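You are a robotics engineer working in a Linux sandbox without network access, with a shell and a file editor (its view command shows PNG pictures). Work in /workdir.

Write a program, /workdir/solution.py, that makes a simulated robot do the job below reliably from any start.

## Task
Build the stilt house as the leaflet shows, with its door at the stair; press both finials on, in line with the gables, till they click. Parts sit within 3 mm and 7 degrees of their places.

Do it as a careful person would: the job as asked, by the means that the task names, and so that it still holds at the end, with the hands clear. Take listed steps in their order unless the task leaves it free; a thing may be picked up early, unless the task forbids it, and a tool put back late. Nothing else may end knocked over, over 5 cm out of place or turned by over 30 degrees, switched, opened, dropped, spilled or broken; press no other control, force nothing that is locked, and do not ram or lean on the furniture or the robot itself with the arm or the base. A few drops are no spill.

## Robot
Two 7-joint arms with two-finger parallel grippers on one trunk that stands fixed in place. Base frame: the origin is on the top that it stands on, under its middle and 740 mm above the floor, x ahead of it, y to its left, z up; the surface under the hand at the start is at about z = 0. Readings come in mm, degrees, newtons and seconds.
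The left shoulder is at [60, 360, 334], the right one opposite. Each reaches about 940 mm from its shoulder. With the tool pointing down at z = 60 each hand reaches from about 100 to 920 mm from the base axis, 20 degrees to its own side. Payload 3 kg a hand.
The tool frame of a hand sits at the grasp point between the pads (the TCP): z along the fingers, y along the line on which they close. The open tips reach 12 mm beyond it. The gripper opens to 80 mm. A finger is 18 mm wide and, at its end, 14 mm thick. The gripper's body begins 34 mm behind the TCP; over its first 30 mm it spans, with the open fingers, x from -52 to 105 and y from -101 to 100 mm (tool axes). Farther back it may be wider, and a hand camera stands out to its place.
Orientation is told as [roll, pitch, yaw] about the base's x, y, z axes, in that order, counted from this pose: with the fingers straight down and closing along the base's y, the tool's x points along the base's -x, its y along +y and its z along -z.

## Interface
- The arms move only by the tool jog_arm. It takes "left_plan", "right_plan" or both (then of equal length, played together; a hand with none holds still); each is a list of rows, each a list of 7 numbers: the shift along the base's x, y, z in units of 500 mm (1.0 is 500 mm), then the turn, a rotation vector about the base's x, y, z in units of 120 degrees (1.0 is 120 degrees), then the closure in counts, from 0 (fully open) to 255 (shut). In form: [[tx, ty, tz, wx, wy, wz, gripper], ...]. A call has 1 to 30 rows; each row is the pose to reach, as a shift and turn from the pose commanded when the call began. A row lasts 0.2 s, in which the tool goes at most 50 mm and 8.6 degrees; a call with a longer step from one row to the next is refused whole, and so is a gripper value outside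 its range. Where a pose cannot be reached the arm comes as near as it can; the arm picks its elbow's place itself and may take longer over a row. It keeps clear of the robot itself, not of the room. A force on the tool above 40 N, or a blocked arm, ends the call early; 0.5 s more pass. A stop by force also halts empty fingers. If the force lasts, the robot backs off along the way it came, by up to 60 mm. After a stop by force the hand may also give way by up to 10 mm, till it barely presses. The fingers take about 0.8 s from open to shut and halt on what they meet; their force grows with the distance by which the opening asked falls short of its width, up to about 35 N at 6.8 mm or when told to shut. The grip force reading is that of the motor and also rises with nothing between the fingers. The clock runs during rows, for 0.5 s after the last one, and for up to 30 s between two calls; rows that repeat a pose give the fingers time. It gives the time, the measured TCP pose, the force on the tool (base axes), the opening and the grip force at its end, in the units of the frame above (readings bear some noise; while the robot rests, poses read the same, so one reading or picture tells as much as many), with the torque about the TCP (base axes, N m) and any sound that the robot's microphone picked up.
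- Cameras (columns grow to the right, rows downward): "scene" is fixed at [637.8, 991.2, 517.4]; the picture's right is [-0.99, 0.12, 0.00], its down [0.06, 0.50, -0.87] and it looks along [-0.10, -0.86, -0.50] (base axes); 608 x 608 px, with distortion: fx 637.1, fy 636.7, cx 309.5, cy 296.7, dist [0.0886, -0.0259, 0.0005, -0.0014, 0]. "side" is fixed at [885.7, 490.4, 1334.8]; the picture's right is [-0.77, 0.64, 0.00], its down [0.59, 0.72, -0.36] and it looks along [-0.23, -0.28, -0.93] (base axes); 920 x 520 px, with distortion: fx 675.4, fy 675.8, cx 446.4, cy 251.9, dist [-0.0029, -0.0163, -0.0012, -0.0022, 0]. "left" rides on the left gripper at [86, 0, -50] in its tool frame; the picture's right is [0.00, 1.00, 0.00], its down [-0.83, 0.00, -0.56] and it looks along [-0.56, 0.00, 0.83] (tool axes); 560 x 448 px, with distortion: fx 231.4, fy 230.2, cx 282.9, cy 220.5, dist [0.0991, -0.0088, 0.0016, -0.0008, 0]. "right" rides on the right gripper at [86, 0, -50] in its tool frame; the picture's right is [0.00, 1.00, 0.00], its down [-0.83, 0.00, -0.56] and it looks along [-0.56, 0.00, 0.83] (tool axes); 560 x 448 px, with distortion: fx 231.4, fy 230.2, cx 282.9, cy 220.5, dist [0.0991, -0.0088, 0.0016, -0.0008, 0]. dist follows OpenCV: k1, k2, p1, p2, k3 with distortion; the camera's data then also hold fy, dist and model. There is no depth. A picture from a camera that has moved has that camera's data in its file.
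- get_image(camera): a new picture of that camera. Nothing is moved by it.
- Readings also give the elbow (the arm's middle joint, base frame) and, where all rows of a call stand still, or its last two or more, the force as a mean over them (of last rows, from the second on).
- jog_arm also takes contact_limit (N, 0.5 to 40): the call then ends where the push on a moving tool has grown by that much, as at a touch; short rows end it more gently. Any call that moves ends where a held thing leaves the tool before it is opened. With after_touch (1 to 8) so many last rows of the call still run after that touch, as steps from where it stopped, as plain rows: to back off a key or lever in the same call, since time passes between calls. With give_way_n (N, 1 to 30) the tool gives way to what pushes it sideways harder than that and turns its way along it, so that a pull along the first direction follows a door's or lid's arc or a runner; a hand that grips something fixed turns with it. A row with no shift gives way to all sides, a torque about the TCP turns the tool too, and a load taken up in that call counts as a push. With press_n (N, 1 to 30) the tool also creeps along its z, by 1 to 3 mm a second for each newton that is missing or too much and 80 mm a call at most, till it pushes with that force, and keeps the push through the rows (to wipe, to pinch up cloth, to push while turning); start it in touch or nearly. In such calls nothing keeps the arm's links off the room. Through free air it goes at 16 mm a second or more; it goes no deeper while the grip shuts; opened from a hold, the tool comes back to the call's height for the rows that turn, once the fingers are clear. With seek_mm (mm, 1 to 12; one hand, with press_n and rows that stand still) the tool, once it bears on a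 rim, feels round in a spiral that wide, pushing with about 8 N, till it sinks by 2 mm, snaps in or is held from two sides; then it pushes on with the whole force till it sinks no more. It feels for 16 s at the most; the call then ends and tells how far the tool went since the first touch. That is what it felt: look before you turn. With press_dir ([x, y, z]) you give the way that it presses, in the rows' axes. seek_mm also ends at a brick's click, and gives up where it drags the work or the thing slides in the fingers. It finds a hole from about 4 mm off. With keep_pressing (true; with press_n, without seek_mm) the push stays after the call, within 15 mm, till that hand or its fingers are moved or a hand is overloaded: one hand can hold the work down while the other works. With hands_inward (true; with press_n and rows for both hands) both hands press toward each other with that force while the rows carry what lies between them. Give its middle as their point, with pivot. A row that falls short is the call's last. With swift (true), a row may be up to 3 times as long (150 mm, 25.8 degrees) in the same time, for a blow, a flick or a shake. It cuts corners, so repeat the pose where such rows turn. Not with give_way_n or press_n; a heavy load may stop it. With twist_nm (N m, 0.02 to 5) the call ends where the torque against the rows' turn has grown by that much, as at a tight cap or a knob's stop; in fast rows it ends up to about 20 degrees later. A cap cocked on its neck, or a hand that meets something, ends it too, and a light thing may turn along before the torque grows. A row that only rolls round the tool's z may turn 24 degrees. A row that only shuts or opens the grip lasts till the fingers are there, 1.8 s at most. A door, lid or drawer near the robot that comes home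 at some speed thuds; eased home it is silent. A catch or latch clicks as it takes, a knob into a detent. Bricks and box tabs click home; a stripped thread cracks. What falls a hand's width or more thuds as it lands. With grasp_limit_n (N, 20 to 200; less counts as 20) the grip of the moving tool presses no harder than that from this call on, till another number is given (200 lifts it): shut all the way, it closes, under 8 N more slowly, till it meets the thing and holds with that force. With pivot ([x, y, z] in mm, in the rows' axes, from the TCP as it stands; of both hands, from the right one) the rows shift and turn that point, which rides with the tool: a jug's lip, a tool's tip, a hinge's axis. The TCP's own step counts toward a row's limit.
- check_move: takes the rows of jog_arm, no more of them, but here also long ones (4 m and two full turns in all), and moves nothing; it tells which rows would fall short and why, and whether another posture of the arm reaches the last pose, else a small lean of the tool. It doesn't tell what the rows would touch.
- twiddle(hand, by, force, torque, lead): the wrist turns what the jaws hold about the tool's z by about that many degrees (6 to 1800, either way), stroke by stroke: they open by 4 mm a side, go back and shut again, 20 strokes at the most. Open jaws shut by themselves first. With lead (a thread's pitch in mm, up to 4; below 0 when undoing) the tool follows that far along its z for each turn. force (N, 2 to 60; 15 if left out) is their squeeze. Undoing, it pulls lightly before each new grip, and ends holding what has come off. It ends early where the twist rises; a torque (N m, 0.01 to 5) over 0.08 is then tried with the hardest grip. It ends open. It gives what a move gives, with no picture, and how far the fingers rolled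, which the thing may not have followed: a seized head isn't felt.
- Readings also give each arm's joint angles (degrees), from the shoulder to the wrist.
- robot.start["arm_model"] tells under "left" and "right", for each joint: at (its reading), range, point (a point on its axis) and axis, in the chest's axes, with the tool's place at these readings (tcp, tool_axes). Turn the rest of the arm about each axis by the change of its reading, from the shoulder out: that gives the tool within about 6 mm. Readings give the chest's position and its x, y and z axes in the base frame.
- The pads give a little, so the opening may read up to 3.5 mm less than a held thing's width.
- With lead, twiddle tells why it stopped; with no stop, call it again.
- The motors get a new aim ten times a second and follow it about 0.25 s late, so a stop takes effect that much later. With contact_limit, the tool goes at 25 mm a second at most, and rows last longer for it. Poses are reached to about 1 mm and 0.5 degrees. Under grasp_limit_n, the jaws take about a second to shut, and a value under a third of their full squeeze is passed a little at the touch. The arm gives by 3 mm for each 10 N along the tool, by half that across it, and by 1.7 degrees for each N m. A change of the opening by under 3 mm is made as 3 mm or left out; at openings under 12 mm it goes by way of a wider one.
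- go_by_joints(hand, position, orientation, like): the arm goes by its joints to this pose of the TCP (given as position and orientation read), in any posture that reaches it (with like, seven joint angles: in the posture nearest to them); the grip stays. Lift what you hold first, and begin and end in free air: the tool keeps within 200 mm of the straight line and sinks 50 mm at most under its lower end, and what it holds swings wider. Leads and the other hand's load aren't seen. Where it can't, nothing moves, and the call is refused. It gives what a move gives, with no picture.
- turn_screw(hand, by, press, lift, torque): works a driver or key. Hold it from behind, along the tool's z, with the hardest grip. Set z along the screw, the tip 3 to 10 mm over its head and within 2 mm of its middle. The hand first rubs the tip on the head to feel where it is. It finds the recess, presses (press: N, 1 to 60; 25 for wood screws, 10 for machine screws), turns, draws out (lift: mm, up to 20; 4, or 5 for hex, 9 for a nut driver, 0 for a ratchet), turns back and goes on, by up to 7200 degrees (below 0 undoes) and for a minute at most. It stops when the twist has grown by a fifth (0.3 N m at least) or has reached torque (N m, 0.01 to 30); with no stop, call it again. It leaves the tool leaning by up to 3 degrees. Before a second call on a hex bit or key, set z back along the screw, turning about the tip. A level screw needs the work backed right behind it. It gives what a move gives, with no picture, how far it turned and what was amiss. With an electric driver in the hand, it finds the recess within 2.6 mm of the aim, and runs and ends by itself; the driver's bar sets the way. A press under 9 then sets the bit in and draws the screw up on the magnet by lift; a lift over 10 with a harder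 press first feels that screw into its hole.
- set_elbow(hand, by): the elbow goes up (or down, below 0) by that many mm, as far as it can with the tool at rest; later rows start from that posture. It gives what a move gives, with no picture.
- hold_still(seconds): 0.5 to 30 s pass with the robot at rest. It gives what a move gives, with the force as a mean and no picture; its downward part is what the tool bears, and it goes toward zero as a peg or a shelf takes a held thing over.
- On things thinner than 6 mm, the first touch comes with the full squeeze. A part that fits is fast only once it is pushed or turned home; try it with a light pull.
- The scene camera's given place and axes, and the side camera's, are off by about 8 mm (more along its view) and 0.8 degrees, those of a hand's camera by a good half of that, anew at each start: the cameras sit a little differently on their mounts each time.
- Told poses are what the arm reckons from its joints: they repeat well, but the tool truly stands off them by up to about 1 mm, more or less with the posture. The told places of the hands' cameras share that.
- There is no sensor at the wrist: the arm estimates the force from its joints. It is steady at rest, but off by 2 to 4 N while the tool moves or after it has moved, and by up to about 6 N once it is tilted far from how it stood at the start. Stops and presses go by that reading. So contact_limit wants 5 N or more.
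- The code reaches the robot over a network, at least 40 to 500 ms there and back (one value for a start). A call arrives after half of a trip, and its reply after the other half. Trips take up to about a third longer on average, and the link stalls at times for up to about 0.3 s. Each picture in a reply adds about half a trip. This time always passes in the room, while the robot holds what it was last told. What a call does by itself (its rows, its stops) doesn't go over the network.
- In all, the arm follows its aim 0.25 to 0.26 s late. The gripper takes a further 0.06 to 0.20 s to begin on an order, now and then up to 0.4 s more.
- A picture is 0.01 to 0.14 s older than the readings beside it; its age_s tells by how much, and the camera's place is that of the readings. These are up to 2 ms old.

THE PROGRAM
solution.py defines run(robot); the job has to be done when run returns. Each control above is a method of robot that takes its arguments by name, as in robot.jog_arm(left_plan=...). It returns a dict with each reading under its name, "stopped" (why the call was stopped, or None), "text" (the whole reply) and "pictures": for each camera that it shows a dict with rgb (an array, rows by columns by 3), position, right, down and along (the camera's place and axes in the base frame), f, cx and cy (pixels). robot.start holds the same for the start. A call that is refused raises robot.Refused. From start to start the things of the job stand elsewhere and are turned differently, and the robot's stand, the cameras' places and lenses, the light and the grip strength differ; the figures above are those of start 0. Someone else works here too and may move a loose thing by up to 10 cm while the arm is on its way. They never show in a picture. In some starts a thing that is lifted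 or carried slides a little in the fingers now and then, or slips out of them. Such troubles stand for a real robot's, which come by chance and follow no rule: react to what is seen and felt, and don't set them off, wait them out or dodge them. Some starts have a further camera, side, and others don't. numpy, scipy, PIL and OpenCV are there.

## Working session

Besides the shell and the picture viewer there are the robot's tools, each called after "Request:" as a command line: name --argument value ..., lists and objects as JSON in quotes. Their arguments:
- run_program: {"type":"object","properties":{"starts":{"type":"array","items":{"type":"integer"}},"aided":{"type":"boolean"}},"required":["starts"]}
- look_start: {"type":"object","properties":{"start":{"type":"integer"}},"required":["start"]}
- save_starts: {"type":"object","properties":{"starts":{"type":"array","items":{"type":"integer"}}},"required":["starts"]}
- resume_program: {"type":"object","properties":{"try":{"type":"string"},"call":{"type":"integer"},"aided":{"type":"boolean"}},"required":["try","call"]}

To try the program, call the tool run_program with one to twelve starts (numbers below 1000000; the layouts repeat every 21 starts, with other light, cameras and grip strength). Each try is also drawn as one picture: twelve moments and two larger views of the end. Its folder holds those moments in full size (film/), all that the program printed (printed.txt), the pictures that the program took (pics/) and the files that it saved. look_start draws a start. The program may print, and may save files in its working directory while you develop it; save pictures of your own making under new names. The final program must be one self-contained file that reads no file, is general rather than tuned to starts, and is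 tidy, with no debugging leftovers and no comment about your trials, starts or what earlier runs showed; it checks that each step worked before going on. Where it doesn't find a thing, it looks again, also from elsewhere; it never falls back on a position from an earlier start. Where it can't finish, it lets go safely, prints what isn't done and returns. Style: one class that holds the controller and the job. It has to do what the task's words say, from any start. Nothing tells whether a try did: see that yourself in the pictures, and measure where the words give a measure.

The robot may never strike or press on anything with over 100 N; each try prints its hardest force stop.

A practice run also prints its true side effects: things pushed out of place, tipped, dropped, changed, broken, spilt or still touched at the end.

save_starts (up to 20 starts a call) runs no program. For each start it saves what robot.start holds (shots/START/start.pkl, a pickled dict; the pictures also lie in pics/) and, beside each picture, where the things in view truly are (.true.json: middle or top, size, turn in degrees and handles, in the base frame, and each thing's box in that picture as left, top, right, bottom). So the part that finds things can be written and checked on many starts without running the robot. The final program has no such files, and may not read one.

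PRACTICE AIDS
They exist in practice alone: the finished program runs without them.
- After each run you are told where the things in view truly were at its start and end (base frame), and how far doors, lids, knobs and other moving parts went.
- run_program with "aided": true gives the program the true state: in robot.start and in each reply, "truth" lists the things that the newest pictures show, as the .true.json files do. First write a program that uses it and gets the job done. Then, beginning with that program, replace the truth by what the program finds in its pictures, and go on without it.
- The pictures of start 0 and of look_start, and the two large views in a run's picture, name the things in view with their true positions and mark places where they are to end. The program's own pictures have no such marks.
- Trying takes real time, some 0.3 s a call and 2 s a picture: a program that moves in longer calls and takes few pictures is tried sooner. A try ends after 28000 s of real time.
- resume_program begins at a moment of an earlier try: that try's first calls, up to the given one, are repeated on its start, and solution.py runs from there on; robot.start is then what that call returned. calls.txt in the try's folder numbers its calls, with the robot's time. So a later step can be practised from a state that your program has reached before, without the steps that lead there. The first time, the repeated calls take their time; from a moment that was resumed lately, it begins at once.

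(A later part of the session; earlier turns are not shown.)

Request:
run_program --starts '[174,175,176,177,178,179,180,181,182,183,184,185]'

```text
start 174: the program ran to its end; ended at 835 s after 434 calls; force stops 0; side effects: none; picture: runs/039_start174/film.png
truly, at the start (base frame, mm): garden board middle [586.0, 79.0, 9.0], turned -169.0 degrees; stilt middle [592.0, -245.0, 42.0], turned 90.0 degrees; stilt middle [544.0, -245.0, 42.0], turned 90.0 degrees; stilt middle [496.0, -245.0, 42.0], turned 90.0 degrees; stilt middle [448.0, -245.0, 42.0], turned 90.0 degrees; house floor middle [684.0, 516.0, 18.0], turned -82.0 degrees; window wall middle [558.0, -110.0, 37.0], turned 90.0 degrees; door wall middle [613.0, -110.0, 37.0], turned 90.0 degrees; gable middle [503.0, -110.0, 58.0], turned 90.0 degrees; gable middle [448.0, -110.0, 58.0], turned 90.0 degrees; tiled stair middle [528.0, 481.0, 29.0], turned -158.0 degrees; model jar middle [514.0, 418.0, 17.0], turned 89.0 degrees; house roof middle [464.0, 290.0, 45.0], turned -177.0 degrees; crossed finial middle [422.0, 17.0, 8.0], turned -169.0 degrees; crossed finial middle [611.0, 390.0, 8.0], turned -107.0 degrees
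truly, at the end (base frame, mm): garden board middle [587.0, 81.0, 9.0], turned -169.0 degrees; stilt middle [639.0, 45.0, 41.0], turned 101.0 degrees; stilt middle [553.0, 29.0, 42.0], turned 101.0 degrees; stilt middle [631.0, 87.0, 42.0], turned -169.0 degrees; stilt middle [545.0, 70.0, 42.0], turned -169.0 degrees; house floor middle [592.0, 58.0, 84.0], turned 11.0 degrees; window wall middle [599.0, 23.0, 95.0], turned 11.0 degrees; door wall middle [586.0, 93.0, 95.0], turned 11.0 degrees; gable middle [651.0, 69.0, 116.0], turned 101.0 degrees; gable middle [534.0, 47.0, 116.0], turned 101.0 degrees; tiled stair middle [578.0, 133.0, 42.0], turned -169.0 degrees; model jar middle [530.0, 132.0, 30.0], turned 1.0 degrees; house roof middle [593.0, 58.0, 151.0], turned -169.0 degrees; crossed finial middle [537.0, 47.0, 205.0], turned -169.0 degrees; crossed finial middle [649.0, 69.0, 205.0], turned 11.0 degrees
Trying again: the jar has slid too far in the fingers.

start 175: the program ran to its end; ended at 1108 s after 544 calls; force stops 0; side effects: none; picture: runs/039_start175/film.png
truly, at the start (base frame, mm): garden board middle [494.0, 94.0, 9.0], turned 63.0 degrees; stilt middle [592.0, -245.0, 42.0], turned 90.0 degrees; stilt middle [544.0, -245.0, 42.0], turned 90.0 degrees; stilt middle [496.0, -245.0, 42.0], turned 90.0 degrees; stilt middle [448.0, -245.0, 42.0], turned 90.0 degrees; house floor middle [645.0, 379.0, 18.0], turned -86.0 degrees; window wall middle [558.0, -110.0, 37.0], turned 90.0 degrees; door wall middle [613.0, -110.0, 37.0], turned 90.0 degrees; gable middle [503.0, -110.0, 58.0], turned 90.0 degrees; gable middle [448.0, -110.0, 58.0], turned 90.0 degrees; tiled stair middle [635.0, 511.0, 29.0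], turned -115.0 degrees; model jar middle [667.0, 185.0, 17.0], turned -29.0 degrees; house roof middle [489.0, 322.0, 45.0], turned 92.0 degrees; crossed finial middle [511.0, 567.0, 8.0], turned -172.0 degrees; crossed finial middle [526.0, 475.0, 8.0], turned -149.0 degrees
truly, at the end (base frame, mm): garden board middle [495.0, 95.0, 9.0], turned 62.0 degrees; stilt middle [476.0, 154.0, 42.0], turned -117.0 degrees; stilt middle [473.0, 57.0, 42.0], turned 62.0 degrees; stilt middle [514.0, 135.0, 41.0], turned -117.0 degrees; house floor middle [475.0, 105.0, 84.0], turned 63.0 degrees; window wall middle [444.0, 122.0, 95.0], turned 63.0 degrees; door wall middle [507.0, 89.0, 95.0], turned 63.0 degrees; gable middle [448.0, 52.0, 116.0], turned -27.0 degrees; gable middle [502.0, 158.0, 116.0], turned 153.0 degrees; tiled stair middle [542.0, 70.0, 42.0], turned 62.0 degrees; model jar middle [572.0, 107.0, 30.0], turned -178.0 degrees; house roof middle [476.0, 106.0, 151.0], turned -117.0 degrees; crossed finial middle [502.0, 157.0, 205.0], turned -117.0 degrees; crossed finial middle [450.0, 56.0, 205.0], turned -117.0 degrees
Trying again: the stilt has left the fingers.
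Trying again: the finial has left the fingers.
Trying again: the finial has left the fingers.

start 176: the program ran to its end; ended at 880 s after 450 calls; force stops 0; side effects: none; picture: runs/039_start176/film.png
truly, at the start (base frame, mm): garden board middle [581.0, 100.0, 9.0], turned -127.0 degrees; stilt middle [592.0, -245.0, 42.0], turned 90.0 degrees; stilt middle [544.0, -245.0, 42.0], turned 90.0 degrees; stilt middle [496.0, -245.0, 42.0], turned 90.0 degrees; stilt middle [448.0, -245.0, 42.0], turned 90.0 degrees; house floor middle [317.0, 461.0, 18.0], turned 9.0 degrees; window wall middle [558.0, -110.0, 37.0], turned 90.0 degrees; door wall middle [613.0, -110.0, 37.0], turned 90.0 degrees; gable middle [503.0, -110.0, 58.0], turned 90.0 degrees; gable middle [448.0, -110.0, 58.0], turned 90.0 degrees; tiled stair middle [514.0, 536.0, 29.0], turned -136.0 degrees; model jar middle [377.0, 144.0, 17.0], turned -135.0 degrees; house roof middle [445.0, 323.0, 45.0], turned -176.0 degrees; crossed finial middle [657.0, 489.0, 8.0], turned 13.0 degrees; crossed finial middle [279.0, 351.0, 8.0], turned 109.0 degrees; leaflet middle [200.0, 84.0, 133.0], turned 91.0 degrees
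truly, at the end (base frame, mm): garden board middle [581.0, 100.0, 9.0], turned -127.0 degrees; stilt middle [643.0, 108.0, 41.0], turned 53.0 degrees; stilt middle [590.0, 38.0, 41.0], turned 53.0 degrees; stilt middle [609.0, 134.0, 42.0], turned 53.0 degrees; stilt middle [556.0, 63.0, 42.0], turned 53.0 degrees; house floor middle [600.0, 86.0, 84.0], turned 53.0 degrees; window wall middle [628.0, 64.0, 95.0], turned 53.0 degrees; door wall middle [571.0, 107.0, 95.0], turned 53.0 degrees; gable middle [635.0, 132.0, 116.0], turned 143.0 degrees; gable middle [564.0, 38.0, 116.0], turned -37.0 degrees; tiled stair middle [538.0, 131.0, 42.0], turned -127.0 degrees; model jar middle [503.0, 99.0, 30.0], turned -41.0 degrees; house roof middle [600.0, 85.0, 151.0], turned -127.0 degrees; crossed finial middle [634.0, 131.0, 205.0], turned 53.0 degrees; crossed finial middle [565.0, 40.0, 205.0], turned -127.0 degrees
Trying again: the finial has left the fingers.

start 177: the program ran to its end; ended at 915 s after 502 calls; force stops 0; side effects: none; picture: runs/039_start177/film.png
truly, at the start (base frame, mm): garden board middle [598.0, 88.0, 9.0], turned 96.0 degrees; stilt middle [592.0, -245.0, 42.0], turned 90.0 degrees; stilt middle [544.0, -245.0, 42.0], turned 90.0 degrees; stilt middle [496.0, -245.0, 42.0], turned 90.0 degrees; stilt middle [448.0, -245.0, 42.0], turned 90.0 degrees; house floor middle [610.0, 314.0, 18.0], turned 100.0 degrees; window wall middle [558.0, -110.0, 37.0], turned 90.0 degrees; door wall middle [613.0, -110.0, 37.0], turned 90.0 degrees; gable middle [503.0, -110.0, 58.0], turned 90.0 degrees; gable middle [448.0, -110.0, 58.0], turned 90.0 degrees; tiled stair middle [636.0, 434.0, 29.0], turned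 -66.0 degrees; model jar middle [432.0, 256.0, 17.0], turned -46.0 degrees; house roof middle [401.0, 414.0, 45.0], turned 176.0 degrees; crossed finial middle [558.0, 496.0, 8.0], turned -91.0 degrees; crossed finial middle [519.0, 399.0, 8.0], turned 92.0 degrees; leaflet middle [220.0, 77.0, 133.0], turned 77.0 degrees
truly, at the end (base frame, mm): garden board middle [601.0, 89.0, 9.0], turned 96.0 degrees; stilt middle [562.0, 40.0, 42.0], turned 96.0 degrees; stilt middle [552.0, 128.0, 41.0], turned -84.0 degrees; stilt middle [604.0, 45.0, 41.0], turned -84.0 degrees; stilt middle [594.0, 132.0, 42.0], turned -84.0 degrees; house floor middle [578.0, 86.0, 84.0], turned 96.0 degrees; window wall middle [543.0, 83.0, 95.0], turned 96.0 degrees; door wall middle [613.0, 90.0, 95.0], turned 96.0 degrees; gable middle [572.0, 145.0, 116.0], turned -174.0 degrees; gable middle [584.0, 27.0, 116.0], turned 6.0 degrees; tiled stair middle [654.0, 95.0, 42.0], turned 96.0 degrees; model jar middle [657.0, 142.0, 30.0], turned -99.0 degrees; house roof middle [578.0, 87.0, 151.0], turned 96.0 degrees; crossed finial middle [572.0, 144.0, 205.0], turned -84.0 degrees; crossed finial middle [584.0, 30.0, 205.0], turned 96.0 degrees
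Trying again: the window wall has left the fingers.
Trying again: the gable has left the fingers.
Trying again: the finial has left the fingers.

start 178: the program ran to its end; ended at 2154 s after 1055 calls; force stops 0; side effects: none; picture: runs/039_start178/film.png
truly, at the start (base frame, mm): garden board middle [504.0, 81.0, 9.0], turned -6.0 degrees; stilt middle [542.0, -245.0, 42.0], turned 90.0 degrees; stilt middle [494.0, -245.0, 42.0], turned 90.0 degrees; stilt middle [446.0, -245.0, 42.0], turned 90.0 degrees; stilt middle [398.0, -245.0, 42.0], turned 90.0 degrees; house floor middle [618.0, 364.0, 18.0], turned -66.0 degrees; window wall middle [508.0, -110.0, 37.0], turned 90.0 degrees; door wall middle [563.0, -110.0, 37.0], turned 90.0 degrees; gable middle [453.0, -110.0, 58.0], turned 90.0 degrees; gable middle [398.0, -110.0, 58.0], turned 90.0 degrees; tiled stair middle [514.0, 526.0, 29.0], turned -100.0 degrees; model jar middle [304.0, 561.0, 17.0], turned 26.0 degrees; house roof middle [436.0, 314.0, 45.0], turned 90.0 degrees; crossed finial middle [250.0, 318.0, 8.0], turned 12.0 degrees; crossed finial middle [339.0, 406.0, 8.0], turned 176.0 degrees; leaflet middle [230.0, 62.0, 133.0], turned 94.0 degrees
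truly, at the end (base frame, mm): garden board middle [512.0, 94.0, 9.0], turned -10.0 degrees; stilt middle [476.0, 145.0, 42.0], turned 81.0 degrees; stilt middle [563.0, 131.0, 42.0], turned -100.0 degrees; stilt middle [469.0, 103.0, 42.0], turned -9.0 degrees; stilt middle [556.0, 89.0, 42.0], turned 81.0 degrees; house floor middle [516.0, 117.0, 84.0], turned -9.0 degrees; window wall middle [522.0, 153.0, 95.0], turned 171.0 degrees; door wall middle [510.0, 82.0, 95.0], turned 171.0 degrees; gable middle [457.0, 127.0, 116.0], turned 81.0 degrees; gable middle [575.0, 108.0, 116.0], turned 80.0 degrees; tiled stair middle [513.0, 511.0, 9.0], turned -90.0 degrees; model jar middle [548.0, 26.0, 30.0], turned -167.0 degrees; house roof middle [436.0, 314.0, 45.0], turned 90.0 degrees; crossed finial middle [250.0, 318.0, 8.0], turned 12.0 degrees; crossed finial middle [339.0, 406.0, 8.0], turned 176.0 degrees
Trying again: the stilt has left the fingers.
Trying again: the stilt has left the fingers.
Trying again: the stilt does not go in.
Trying again: the stilt does not go in.
Trying again: the stilt does not go in.
Trying again: the stilt is not where it was.
Trying again: the door wall has left the fingers.
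Trying again: the stilt has slid too far in the fingers.
Trying again: the stilt is not felt where it was seen.
Trying again: the stilt has slid too far in the fingers.
Trying again: the stair has left the fingers.
Trying again: the stair has left the fingers.
Trying again: the stair has left the fingers.
Trying again: the stair had to be laid on its side.
Trying again: the stair had to be laid on its side.
Trying again: the stair had to be laid on its side.
Trying again: the stair had to be laid on its side.
Trying again: the stair had to be laid on its side.
Trying again: the stair had to be laid on its side.
Trying again: the stair had to be laid on its side.
Trying again: the stair had to be laid on its side.
Not done, since the stair had to be laid on its side. Not in place: stair, roof, finial, finial.

start 179: the program ran to its end; ended at 834 s after 463 calls; force stops 0; side effects: none; picture: runs/039_start179/film.png
truly, at the start (base frame, mm): garden board middle [476.0, 79.0, 9.0], turned 4.0 degrees; stilt middle [592.0, -245.0, 42.0], turned 90.0 degrees; stilt middle [544.0, -245.0, 42.0], turned 90.0 degrees; stilt middle [496.0, -245.0, 42.0], turned 90.0 degrees; stilt middle [448.0, -245.0, 42.0], turned 90.0 degrees; house floor middle [665.0, 294.0, 18.0], turned 105.0 degrees; window wall middle [558.0, -110.0, 37.0], turned 90.0 degrees; door wall middle [613.0, -110.0, 37.0], turned 90.0 degrees; gable middle [503.0, -110.0, 58.0], turned 90.0 degrees; gable middle [448.0, -110.0, 58.0], turned 90.0 degrees; tiled stair middle [328.0, 483.0, 29.0], turned -100.0 degrees; model jar middle [527.0, 483.0, 17.0], turned 164.0 degrees; house roof middle [464.0, 322.0, 45.0], turned 118.0 degrees; crossed finial middle [613.0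, 546.0, 8.0], turned 166.0 degrees; crossed finial middle [499.0, 558.0, 8.0], turned 85.0 degrees; leaflet middle [260.0, 173.0, 133.0], turned 91.0 degrees
truly, at the end (base frame, mm): garden board middle [479.0, 80.0, 9.0], turned 4.0 degrees; stilt middle [432.0, 121.0, 42.0], turned 94.0 degrees; stilt middle [519.0, 127.0, 41.0], turned 94.0 degrees; stilt middle [434.0, 79.0, 42.0], turned -86.0 degrees; stilt middle [522.0, 85.0, 42.0], turned -176.0 degrees; house floor middle [477.0, 103.0, 84.0], turned -176.0 degrees; window wall middle [475.0, 139.0, 95.0], turned -176.0 degrees; door wall middle [480.0, 68.0, 95.0], turned 4.0 degrees; gable middle [417.0, 99.0, 116.0], turned 94.0 degrees; gable middle [536.0, 107.0, 116.0], turned 94.0 degrees; tiled stair middle [482.0, 26.0, 42.0], turned 4.0 degrees; model jar middle [530.0, 21.0, 30.0], turned -74.0 degrees; house roof middle [477.0, 103.0, 151.0], turned -176.0 degrees; crossed finial middle [420.0, 99.0, 205.0], turned 4.0 degrees; crossed finial middle [534.0, 107.0, 205.0], turned 4.0 degrees; leaflet middle [260.0, 173.0, 133.0], turned 91.0 degrees
Trying again: the stilt has slid too far in the fingers.

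start 180: the program ran to its end; ended at 1127 s after 519 calls; force stops 0; side effects: none; picture: runs/039_start180/film.png
truly, at the start (base frame, mm): garden board middle [561.0, 109.0, 9.0], turned -83.0 degrees; stilt middle [592.0, -245.0, 42.0], turned 90.0 degrees; stilt middle [544.0, -245.0, 42.0], turned 90.0 degrees; stilt middle [496.0, -245.0, 42.0], turned 90.0 degrees; stilt middle [448.0, -245.0, 42.0], turned 90.0 degrees; house floor middle [649.0, 366.0, 18.0], turned -20.0 degrees; window wall middle [558.0, -110.0, 37.0], turned 90.0 degrees; door wall middle [613.0, -110.0, 37.0], turned 90.0 degrees; gable middle [503.0, -110.0, 58.0], turned 90.0 degrees; gable middle [448.0, -110.0, 58.0], turned 90.0 degrees; tiled stair middle [673.0, 577.0, 29.0], turned -141.0 degrees; model jar middle [547.0, 532.0, 17.0], turned -144.0 degrees; house roof middle [464.0, 315.0, 45.0], turned 89.0 degrees; crossed finial middle [260.0, 480.0, 8.0], turned -63.0 degrees; crossed finial middle [329.0, 377.0, 8.0], turned -157.0 degrees; leaflet middle [207.0, 30.0, 133.0], turned 97.0 degrees
truly, at the end (base frame, mm): garden board middle [562.0, 109.0, 9.0], turned -83.0 degrees; stilt middle [600.0, 158.0, 41.0], turned 97.0 degrees; stilt middle [611.0, 71.0, 42.0], turned -82.0 degrees; stilt middle [558.0, 153.0, 42.0], turned 97.0 degrees; stilt middle [569.0, 65.0, 41.0], turned 98.0 degrees; house floor middle [584.0, 112.0, 84.0], turned -83.0 degrees; window wall middle [620.0, 116.0, 95.0], turned 97.0 degrees; door wall middle [549.0, 107.0, 95.0], turned 97.0 degrees; gable middle [577.0, 171.0, 116.0], turned -172.0 degrees; gable middle [592.0, 53.0, 116.0], turned 7.0 degrees; tiled stair middle [509.0, 102.0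, 42.0], turned -82.0 degrees; model jar middle [506.0, 55.0, 30.0], turned -138.0 degrees; house roof middle [584.0, 112.0, 151.0], turned -83.0 degrees; crossed finial middle [577.0, 168.0, 205.0], turned 98.0 degrees; crossed finial middle [592.0, 55.0, 205.0], turned 97.0 degrees
Trying again: the roof is not where it was.
Trying again: the finial has left the fingers.

start 181: the program ran to its end; ended at 1140 s after 555 calls; force stops 0; side effects: none; picture: runs/039_start181/film.png
truly, at the start (base frame, mm): garden board middle [511.0, 95.0, 9.0], turned 88.0 degrees; stilt middle [592.0, -245.0, 42.0], turned 90.0 degrees; stilt middle [544.0, -245.0, 42.0], turned 90.0 degrees; stilt middle [496.0, -245.0, 42.0], turned 90.0 degrees; stilt middle [448.0, -245.0, 42.0], turned 90.0 degrees; house floor middle [664.0, 320.0, 18.0], turned 142.0 degrees; window wall middle [558.0, -110.0, 37.0], turned 90.0 degrees; door wall middle [613.0, -110.0, 37.0], turned 90.0 degrees; gable middle [503.0, -110.0, 58.0], turned 90.0 degrees; gable middle [448.0, -110.0, 58.0], turned 90.0 degrees; tiled stair middle [691.0, 532.0, 29.0], turned 42.0 degrees; model jar middle [392.0, 469.0, 17.0], turned 106.0 degrees; house roof middle [472.0, 334.0, 45.0], turned -133.0 degrees; crossed finial middle [249.0, 334.0, 8.0], turned 151.0 degrees; crossed finial middle [447.0, 477.0, 8.0], turned 53.0 degrees; leaflet middle [237.0, 69.0, 133.0], turned 91.0 degrees
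truly, at the end (base frame, mm): garden board middle [511.0, 96.0, 9.0], turned 88.0 degrees; stilt middle [466.0, 53.0, 42.0], turned 88.0 degrees; stilt middle [469.0, 141.0, 41.0], turned 87.0 degrees; stilt middle [508.0, 51.0, 41.0], turned -92.0 degrees; stilt middle [511.0, 140.0, 42.0], turned -92.0 degrees; house floor middle [489.0, 96.0, 84.0], turned 88.0 degrees; window wall middle [454.0, 98.0, 95.0], turned 88.0 degrees; door wall middle [524.0, 95.0, 95.0], turned 88.0 degrees; gable middle [487.0, 37.0, 116.0], turned -2.0 degrees; gable middle [491.0, 156.0, 116.0], turned 178.0 degrees; tiled stair middle [565.0, 93.0, 42.0], turned 88.0 degrees; model jar middle [575.0, 141.0, 30.0], turned 9.0 degrees; house roof middle [489.0, 96.0, 151.0], turned 88.0 degrees; crossed finial middle [491.0, 153.0, 205.0], turned 88.0 degrees; crossed finial middle [487.0, 39.0, 205.0], turned -93.0 degrees
Trying again: the stilt has left the fingers.
Trying again: the stilt has left the fingers.
Trying again: the jar has left the fingers.
Trying again: the jar has left the fingers.
Trying again: the finial cannot be gripped.

start 182: the program ran to its end; ended at 786 s after 421 calls; force stops 0; side effects: none; picture: runs/039_start182/film.png
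truly, at the start (base frame, mm): garden board middle [633.0, 83.0, 9.0], turned 3.0 degrees; stilt middle [592.0, -245.0, 42.0], turned 90.0 degrees; stilt middle [544.0, -245.0, 42.0], turned 90.0 degrees; stilt middle [496.0, -245.0, 42.0], turned 90.0 degrees; stilt middle [448.0, -245.0, 42.0], turned 90.0 degrees; house floor middle [630.0, 421.0, 18.0], turned 31.0 degrees; window wall middle [558.0, -110.0, 37.0], turned 90.0 degrees; door wall middle [613.0, -110.0, 37.0], turned 90.0 degrees; gable middle [503.0, -110.0, 58.0], turned 90.0 degrees; gable middle [448.0, -110.0, 58.0], turned 90.0 degrees; tiled stair middle [286.0, 453.0, 29.0], turned 15.0 degrees; model jar middle [632.0, 225.0, 17.0], turned -90.0 degrees; house roof middle [460.0, 315.0, 45.0], turned 87.0 degrees; crossed finial middle [486.0, 137.0, 8.0], turned 171.0 degrees; crossed finial middle [302.0, 376.0, 8.0], turned 39.0 degrees; leaflet middle [231.0, 73.0, 133.0], turned 100.0 degrees
truly, at the end (base frame, mm): garden board middle [634.0, 82.0, 9.0], turned 3.0 degrees; stilt middle [587.0, 124.0, 41.0], turned -87.0 degrees; stilt middle [675.0, 129.0, 42.0], turned 93.0 degrees; stilt middle [589.0, 82.0, 42.0], turned -177.0 degrees; stilt middle [677.0, 87.0, 42.0], turned -177.0 degrees; house floor middle [633.0, 105.0, 84.0], turned 3.0 degrees; window wall middle [630.0, 141.0, 95.0], turned -177.0 degrees; door wall middle [634.0, 70.0, 95.0], turned -177.0 degrees; gable middle [573.0, 102.0, 116.0], turned 93.0 degrees; gable middle [691.0, 109.0, 116.0], turned 93.0 degrees; tiled stair middle [637.0, 29.0, 42.0], turned 3.0 degrees; model jar middle [684.0, 23.0, 30.0], turned 101.0 degrees; house roof middle [633.0, 106.0, 151.0], turned 3.0 degrees;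 crossed finial middle [576.0, 102.0, 205.0], turned -176.0 degrees; crossed finial middle [690.0, 109.0, 205.0], turned 3.0 degrees

start 183: the program ran to its end; ended at 1063 s after 551 calls; force stops 0; side effects: none; picture: runs/039_start183/film.png
truly, at the start (base frame, mm): garden board middle [551.0, 65.0, 9.0], turned 5.0 degrees; stilt middle [592.0, -245.0, 42.0], turned 90.0 degrees; stilt middle [544.0, -245.0, 42.0], turned 90.0 degrees; stilt middle [496.0, -245.0, 42.0], turned 90.0 degrees; stilt middle [448.0, -245.0, 42.0], turned 90.0 degrees; house floor middle [656.0, 509.0, 18.0], turned -84.0 degrees; window wall middle [558.0, -110.0, 37.0], turned 90.0 degrees; door wall middle [613.0, -110.0, 37.0], turned 90.0 degrees; gable middle [503.0, -110.0, 58.0], turned 90.0 degrees; gable middle [448.0, -110.0, 58.0], turned 90.0 degrees; tiled stair middle [713.0, 342.0, 29.0], turned 80.0 degrees; model jar middle [283.0, 291.0, 17.0], turned -135.0 degrees; house roof middle [574.0, 317.0, 45.0], turned 87.0 degrees; crossed finial middle [411.0, 478.0, 8.0], turned 3.0 degrees; crossed finial middle [234.0, 442.0, 8.0], turned -28.0 degrees; leaflet middle [246.0, -2.0, 133.0], turned 86.0 degrees
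truly, at the end (base frame, mm): garden board middle [555.0, 66.0, 9.0], turned 6.0 degrees; stilt middle [507.0, 106.0, 42.0], turned 95.0 degrees; stilt middle [595.0, 115.0, 41.0], turned -84.0 degrees; stilt middle [511.0, 64.0, 42.0], turned -175.0 degrees; stilt middle [599.0, 73.0, 42.0], turned -174.0 degrees; house floor middle [553.0, 90.0, 84.0], turned 6.0 degrees; window wall middle [550.0, 125.0, 95.0], turned 6.0 degrees; door wall middle [557.0, 54.0, 95.0], turned 6.0 degrees; gable middle [494.0, 84.0, 116.0], turned 96.0 degrees; gable middle [612.0, 96.0, 116.0], turned 96.0 degrees; tiled stair middle [561.0, 14.0, 42.0], turned 6.0 degrees; model jar middle [609.0, 9.0, 30.0], turned 62.0 degrees; house roof middle [553.0, 90.0, 151.0], turned 6.0 degrees; crossed finial middle [496.0, 84.0, 205.0], turned -174.0 degrees; crossed finial middle [610.0, 95.0, 205.0], turned 5.0 degrees
Trying again: the window wall has left the fingers.
Trying again: the jar is not where it was.
Trying again: the stair has left the fingers.
Trying again: the finial has left the fingers.

start 184: the program ran to its end; ended at 881 s after 451 calls; force stops 0; side effects: none; picture: runs/039_start184/film.png
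truly, at the start (base frame, mm): garden board middle [523.0, 101.0, 9.0], turned -170.0 degrees; stilt middle [592.0, -245.0, 42.0], turned 90.0 degrees; stilt middle [544.0, -245.0, 42.0], turned 90.0 degrees; stilt middle [496.0, -245.0, 42.0], turned 90.0 degrees; stilt middle [448.0, -245.0, 42.0], turned 90.0 degrees; house floor middle [646.0, 445.0, 18.0], turned 126.0 degrees; window wall middle [558.0, -110.0, 37.0], turned 90.0 degrees; door wall middle [613.0, -110.0, 37.0], turned 90.0 degrees; gable middle [503.0, -110.0, 58.0], turned 90.0 degrees; gable middle [448.0, -110.0, 58.0], turned 90.0 degrees; tiled stair middle [518.0, 477.0, 29.0], turned -134.0 degrees; model jar middle [452.0, 537.0, 17.0], turned -107.0 degrees; house roof middle [461.0, 349.0, 45.0], turned 89.0 degrees; crossed finial middle [305.0, 371.0, 8.0], turned -137.0 degrees; crossed finial middle [632.0, 265.0, 8.0], turned 71.0 degrees; leaflet middle [274.0, 113.0, 133.0], turned 89.0 degrees
truly, at the end (base frame, mm): garden board middle [524.0, 102.0, 9.0], turned -171.0 degrees; stilt middle [574.0, 66.0, 42.0], turned -81.0 degrees; stilt middle [487.0, 52.0, 42.0], turned -81.0 degrees; stilt middle [568.0, 107.0, 42.0], turned -171.0 degrees; stilt middle [481.0, 93.0, 42.0], turned -171.0 degrees; house floor middle [528.0, 79.0, 84.0], turned -171.0 degrees; window wall middle [534.0, 45.0, 95.0], turned 9.0 degrees; door wall middle [522.0, 114.0, 95.0], turned -171.0 degrees; gable middle [586.0, 89.0, 116.0], turned 99.0 degrees; gable middle [469.0, 70.0, 116.0], turned 99.0 degrees; tiled stair middle [515.0, 154.0, 42.0], turned -171.0 degrees; model jar middle [468.0, 156.0, 30.0], turned -80.0 degrees; house roof middle [528.0, 80.0, 151.0], turned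 9.0 degrees; crossed finial middle [472.0, 70.0, 205.0], turned -171.0 degrees; crossed finial middle [584.0, 89.0, 205.0], turned 9.0 degrees

start 185: the program ran to its end; ended at 955 s after 441 calls; force stops 0; side effects: none; picture: runs/039_start185/film.png
truly, at the start (base frame, mm): garden board middle [620.0, 81.0, 9.0], turned 165.0 degrees; stilt middle [592.0, -245.0, 42.0], turned 90.0 degrees; stilt middle [544.0, -245.0, 42.0], turned 90.0 degrees; stilt middle [496.0, -245.0, 42.0], turned 90.0 degrees; stilt middle [448.0, -245.0, 42.0], turned 90.0 degrees; house floor middle [616.0, 313.0, 18.0], turned -168.0 degrees; window wall middle [558.0, -110.0, 37.0], turned 90.0 degrees; door wall middle [613.0, -110.0, 37.0], turned 90.0 degrees; gable middle [503.0, -110.0, 58.0], turned 90.0 degrees; gable middle [448.0, -110.0, 58.0], turned 90.0 degrees; tiled stair middle [420.0, 472.0, 29.0], turned -97.0 degrees; model jar middle [527.0, 510.0, 17.0], turned 175.0 degrees; house roof middle [433.0, 312.0, 45.0], turned -61.0 degrees; crossed finial middle [588.0, 428.0, 8.0], turned 48.0 degrees; crossed finial middle [429.0, 118.0, 8.0], turned -87.0 degrees; leaflet middle [215.0, 35.0, 133.0], turned 88.0 degrees
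truly, at the end (base frame, mm): garden board middle [620.0, 81.0, 9.0], turned 165.0 degrees; stilt middle [651.0, 27.0, 42.0], turned 75.0 degrees; stilt middle [567.0, 50.0, 42.0], turned -105.0 degrees; stilt middle [663.0, 68.0, 41.0], turned 165.0 degrees; stilt middle [577.0, 91.0, 42.0], turned 165.0 degrees; house floor middle [615.0, 59.0, 84.0], turned 165.0 degrees; window wall middle [606.0, 25.0, 95.0], turned 165.0 degrees; door wall middle [624.0, 93.0, 95.0], turned -15.0 degrees; gable middle [672.0, 44.0, 116.0], turned 75.0 degrees; gable middle [557.0, 75.0, 116.0], turned 75.0 degrees; tiled stair middle [635.0, 132.0, 42.0], turned 165.0 degrees; model jar middle [591.0, 154.0, 30.0], turned 73.0 degrees; house roof middle [615.0, 59.0, 151.0], turned -15.0 degrees; crossed finial middle [670.0, 44.0, 205.0], turned -15.0 degrees; crossed finial middle [560.0, 74.0, 205.0], turned 164.0 degrees
```

View /workdir/runs/039_start178/film.png

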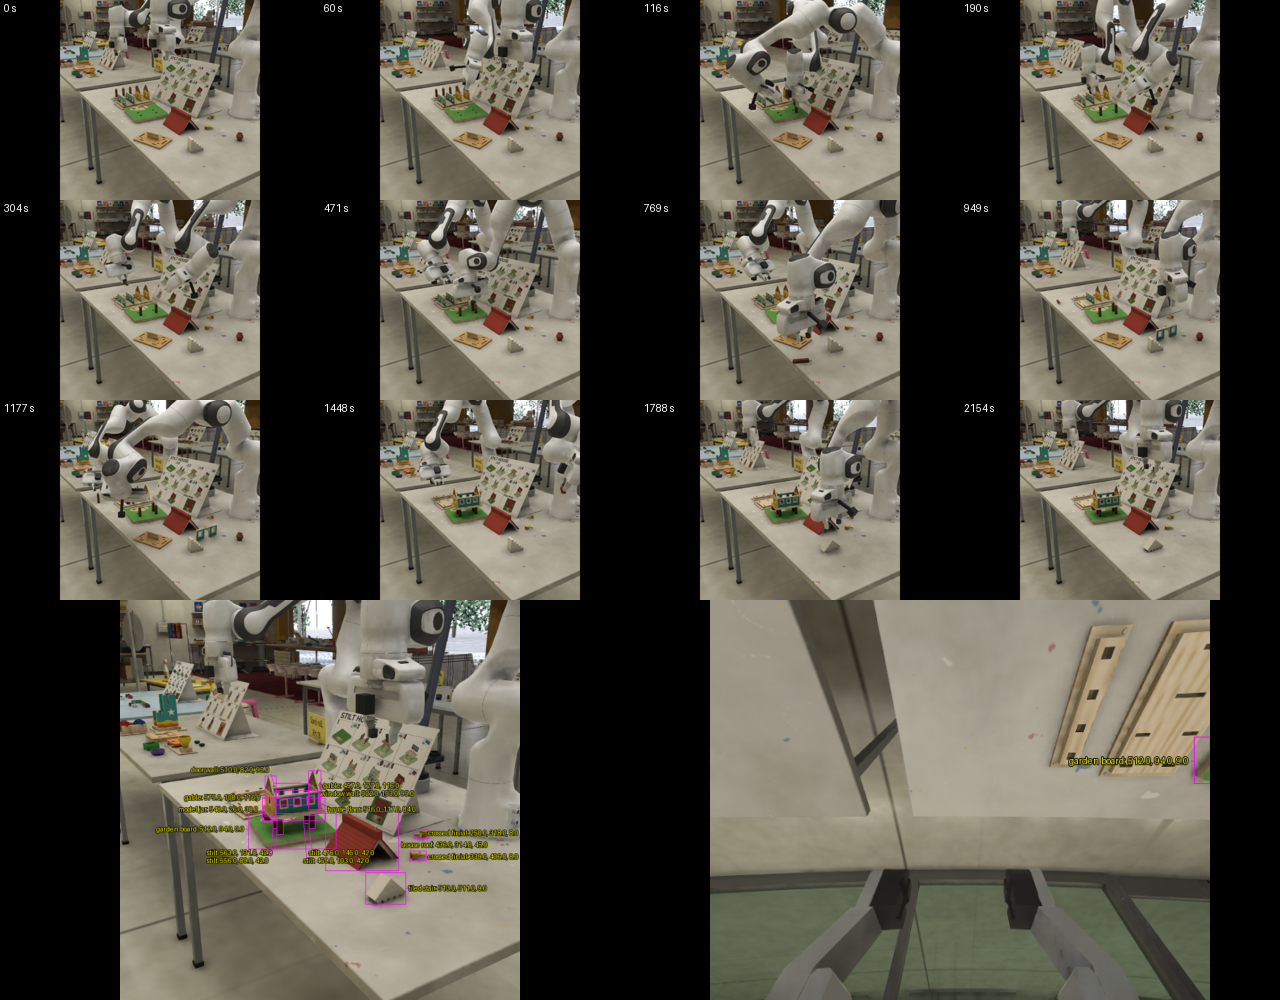

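```bash
cd /workdir/dev; cat calls.py | head -40; cat sn.py; ls ../runs/039_start178 | head; grep -n "left the tool" ../runs/039_start178/calls.txt | cut -c1-120
```

```text
"""calls.py run lo hi: lists calls"""
from rp import *
run,R,SN=records(sys.argv[1])
for n in range(int(sys.argv[2]),int(sys.argv[3])+1):
    name,kw,rep=R[n]
    if name=='get_image': print(n,'img',kw['camera']); continue
    hs=[h for h in('left','right') if h+'_plan' in kw] or [kw.get('hand','left')]
    for h in hs:
        rows=kw.get(h+'_plan',[])
        print(n,name[:4],h[0],len(rows),{k:v for k,v in kw.items() if 'plan' not in k and k not in('position','orientation','like','hand')} or '','t%.0f'%rep['clock'],np.round(rep[h+'_position'],1),np.round(rep[h+'_orientation']),'F',np.round(rep[h+'_wrist_force'],1),'w%.1f'%rep[h+'_gripper_width'],'g%.0f'%rep[h+'_grip_force'],str(rep.get('stopped') or '')[:70],rep.get('heard') or '')
"""sn.py run:call[:tag] ..: draws the last snapshot at these calls"""
from rp import *
def show(specs,out='/workdir/v/a.png',size=300,pad=20,cols=4):
    ims=[]; L=[]; cache={}
    for spec in specs:
        name,call,*tag=spec.split(':')
        if name not in cache: cache[name]=records(name)
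        run,R,SN=cache[name]
        c=[s for s in SN if s[2]['call']==int(call) and not s[1].startswith('pre') and (not tag or s[1]==tag[0])]
        b,V,T=snap(R,c[-1]); b.things=b.without(b.things,T)+T
        for v in V[:3]:
            for d in (0,1): ims.append(draw(b,v,T,crop=T,size=size,pad=pad,dots=d)); L.append(f'{spec[-10:]} {b.merit(T[0],[v]):.2f}' if d else '')
    mosaic(ims,out,cols=cols,labels=L)
if __name__=='__main__': show(sys.argv[1:])
calls.txt
film
film.png
pics
printed.txt
solution.py
```

```bash
cd /workdir; head -c 1500 runs/039_start178/calls.txt; echo; wc runs/039_start178/calls.txt; ls runs/039_start178/pics | wc -l; ls runs/039_start178/pics | tail -4; cat dev/harness.py | head -150
```

```text
1 1.7 s jog_arm
2 1.9 s get_image
3 5.1 s jog_arm
4 5.3 s get_image
5 8.0 s jog_arm
6 8.2 s get_image
7 10.4 s jog_arm
8 10.6 s get_image
9 13.4 s jog_arm
10 13.6 s get_image
11 15.6 s jog_arm
12 15.8 s get_image
13 17.8 s go_by_joints
14 21.0 s jog_arm
15 21.2 s get_image
16 23.0 s go_by_joints
17 25.4 s jog_arm
18 25.6 s get_image
19 43.2 s go_by_joints
20 45.3 s jog_arm
21 45.5 s get_image
22 48.6 s jog_arm
23 48.8 s get_image
24 52.0 s jog_arm
25 52.2 s get_image
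26 54.1 s go_by_joints
27 57.2 s jog_arm
28 59.7 s jog_arm
29 59.9 s get_image
30 63.1 s jog_arm
31 63.3 s get_image
32 66.5 s jog_arm
33 66.7 s get_image
34 68.5 s go_by_joints
35 72.6 s jog_arm
36 82.3 s jog_arm
37 83.6 s jog_arm
38 85.1 s jog_arm
39 87.4 s jog_arm
40 87.6 s get_image
41 88.7 s jog_arm
42 92.1 s jog_arm
43 93.4 s jog_arm
44 95.5 s jog_arm
45 97.5 s jog_arm
46 99.1 s go_by_joints
47 103.8 s jog_arm
48 108.0 s jog_arm
49 108.5 s get_image
50 108.7 s get_image
51 111.5 s jog_arm
52 111.6 s get_image
53 111.9 s get_image
54 113.4 s jog_arm
55 115.5 s jog_arm
56 120.2 s jog_arm
57 121.0 s jog_arm
58 122.1 s jog_arm
59 124.2 s jog_arm
60 124.4 s get_image
61 124.6 s get_image
62 127.1 s jog_arm
63 128.2 s jog_arm
64 133.0 s jog_arm
65 136.1 s jog_arm
66 136.3 s get_image
67 137.3 s jog_arm
68 140.7 s jog_arm
69 142.0 s jog_arm
70 144.0 s jog_arm
71 149.0 s jog_arm
72 153.7 s jog_arm
73 155.6 s jog_arm
74 156.1 s get_image
75 156.3 s get_image
76 159.2 s jog_arm
77 159.4 s get_image
78 159.7 s get_ima
 1055  4220 22425 runs/039_start178/calls.txt
542
991_left.json
991_left.png
996_left.json
996_left.png


# ================= dev harness =================
import pickle, time, os, sys, traceback
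np.set_printoptions(precision=1, suppress=True, linewidth=200)
_print = print; _log = []
def print(*a, loud=False, **k):
    if not _log: _log.append(open('log.txt', 'w'))
    _print(*a, file=_log[0], flush=True, **k)
    if loud or str(a[0]).startswith(('Trying', 'Not done', 'FAIL', 'END', 'MISHAPS')): _print(*a, **k)
class Rec:
    fuse = None
    def jog_arm(s, **kw):
        """test only: lets a load go after it has been carried some way"""
        key = s.fuse and s.fuse[0] + '_plan'
        if key in kw and kw[key][0][6] == 255 and len(kw) == 1:
            rows = np.array(kw[key]); way = np.cumsum(norm(np.diff(rows[:, :3] * 500, axis=0, prepend=np.zeros((1, 3))), axis=1))
            if way[-1] < s.fuse[1]: s.fuse[1] -= way[-1]
            else:
                k = int(np.argmax(way >= s.fuse[1])); rows = kw[key][:k + 2]; c = max(0, int(255 * (1 - (s.fuse[2] + 14) / 80))); s.fuse = None
                rows = [r[:6] + [c if i >= k else 255] for i, r in enumerate(rows)]; jog = s.__getattr__('jog_arm')
                jog(**{key: rows + rows[-1:] * 3}); rep = jog(**{key: [[0] * 6 + [255]]})
                print('DROP injected at call', s.n, np.round(rep[key[:-4] + 'position']))
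                return dict(rep, stopped='the held thing left the tool')
        return s.__getattr__('jog_arm')(**kw)
    def __init__(s, robot): s.r = robot; s.start = robot.start; s.n = 0; s.f = open('replay.pkl', 'wb'); s.last = None; s.dump('start', {}, robot.start); s.Refused = robot.Refused; s.clock = 0
    def dump(s, name, kw, rep):
        rep = dict(rep); rep['pictures'] = {k: dict(p, rgb=cv2.imencode('.png', p['rgb'])[1]) for k, p in (rep.get('pictures') or {}).items()}
        pickle.dump((name, kw, rep), s.f); s.f.flush()
    def __getattr__(s, name):
        def call(**kw):
            try: rep = getattr(s.r, name)(**kw)
            except s.Refused as e: print(f'   [{s.n}] REFUSED {name} {str(e)[:100]}'); raise
            s.n += 1; s.dump(name, kw, rep); s.last = rep; s.clock = rep.get('clock', s.clock)
            if name != 'get_image':
                extra = [l for l in rep['text'].split('\n') if 'sound' in l or 'heard' in l or 'out of reach' in l]
                if rep.get('stopped') or extra: print(f'   [{s.n}] {name} stopped={str(rep.get("stopped"))[:150]}', *[e[:150] for e in extra])
            return rep
        return call
B = StiltHouseBuilder
def wrap(name, after=None, before=None):
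    if not hasattr(B, name): return
    f = getattr(B, name)
    def g(s, *a, **k):
        c = before(s, *a, **k) if before else None
        r = f(s, *a, **k)
        if after: after(s, r, c, *a, **k)
        return r
    setattr(B, name, g)
def dd(s, a, b): return '%s %s' % s.difference(a, b)
def _merit(s, r, c, *a, **k): s.m = r
wrap('merit', _merit)
exec(open('/workdir/dev/logs.py').read())
def plain(t): return dict(vars(t), shape=None, seat=getattr(t.seat, 'number', t.seat))
def index(s, t): return ([i for i, x in enumerate(s.things) if x is t] + [t and plain(t)])[0]
def state(s, full=False):
    arms = {h: dict(vars(a), view=None, load=index(s, a.load), sightings=a.sightings[:10] if full else []) for h, a in s.arms.items()}
    return dict(things=[plain(t) for t in s.things], missing=[plain(t) for t in s.missing], table=s.table, arms=arms, start={k: v for k, v in s.start0.items() if k != 'pictures'} if full else None)
def checkpoint(s, tag): pickle.dump(state(s, True), open(f'cp_{tag}.pkl', 'wb'))
def snapshot(s, tag, views, subjects):
    if not isinstance(s.robot, Rec): return
    st = state(s); st['views'] = [dict(vars(v), arm=v.arm.name, image=None, maps=None, tints=None, relief=None) for v in views]; st['subjects'] = [index(s, t) for t in subjects]; st['call'] = s.robot.n
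    pickle.dump(('snap', tag, st), s.robot.f)
def _look(s, r, c, *a): r.call = s.robot.n
wrap('look', _look)
def caller():
    f = sys._getframe()
    while f.f_code.co_name in ('caller', '<lambda>', 'g', '<genexpr>', '<listcomp>'): f = f.f_back
    return f.f_code.co_name
wrap('merit', lambda s, r, c, t, views: caller() != 'find' and snapshot(s, caller(), views, [t]))
wrap('fit', before=lambda s, views, groups, *a, **k: caller() != 'find' and snapshot(s, 'pre ' + caller(), views, groups[0][0] if groups else []))
def table_of(s, st):
    if isinstance(st.get('table'), tuple): return st['table']
    E = st['table']; P = np.mgrid[0:900:5, -700:900:5].reshape(2, -1).T; P = P[(P @ E[:, :2].T + E[:, 2]).max(1) < 0]
    P = np.vstack([P] + [s.carry(t.pose, t.shape.corners)[:, :2] for t in s.things if not t.astray]); return P.min(0), np.minimum(P.max(0), (750, 900))
def restore(robot, path):
    now = robot.hold_still(seconds=0.5); sts = [pickle.load(open(f'/workdir/runs/{p}.pkl', 'rb')) for p in path.split()]
    st = min(sts, key=lambda st: sum(norm(a['told'][:3, 3] - now[h + '_position']) for h, a in st['arms'].items())); live = robot.start; robot.start = st['start']; s = B(robot); s.start0 = st['start']
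    for h, a in s.arms.items(): vars(a).update(st['arms'][h])
    s.things = [Record(**dict({'astray': False, **t}, shape=s.shapes[t['kind']])) for t in st['things']]; s.board = s.of_kind('board')[0]; s.table = table_of(s, st); s.missing = [Record(**dict(t, shape=s.shapes[t['kind']])) for t in st.get('missing', [])]
    for a in s.arms.values(): a.load = s.things[a.load] if isinstance(a.load, int) else None
    s.note_readings(now)
    for a in s.arms.values(): s.look(a)
    return s
_seats = B.make_seats
def seats(s):
    L = _seats(s)
    for k, x in enumerate(L): x.number = k
    for t in s.things:
        if isinstance(t.seat, int): t.seat = L[t.seat]
    return L[:globals().get('LIMIT', 99)]
B.make_seats = seats
def run(robot):
    robot = Rec(robot) if 'replaying' not in vars(type(robot)) else robot; t0 = time.time()
    if globals().get('RESUME'):
        s = restore(robot, RESUME); s.take_stock = lambda: None
    else:
        s = B(robot); s.start0 = robot.start
    globals()['S'] = s
    try: (globals().get('MAIN') or B.run)(s)
    except Exception as e: print('FAIL', e if type(e) is RuntimeError else traceback.format_exc()[-900:])
    checkpoint(s, robot.n)
    print(f'END clock {robot.clock:.0f} cpu {time.process_time():.0f} real {time.time() - t0:.0f} calls {robot.n}')
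    print('MISHAPS', [(x.kind, x.mishaps) for x in s.seats if x.mishaps], 'OPEN', [x.kind for x in s.open_seats()])
```

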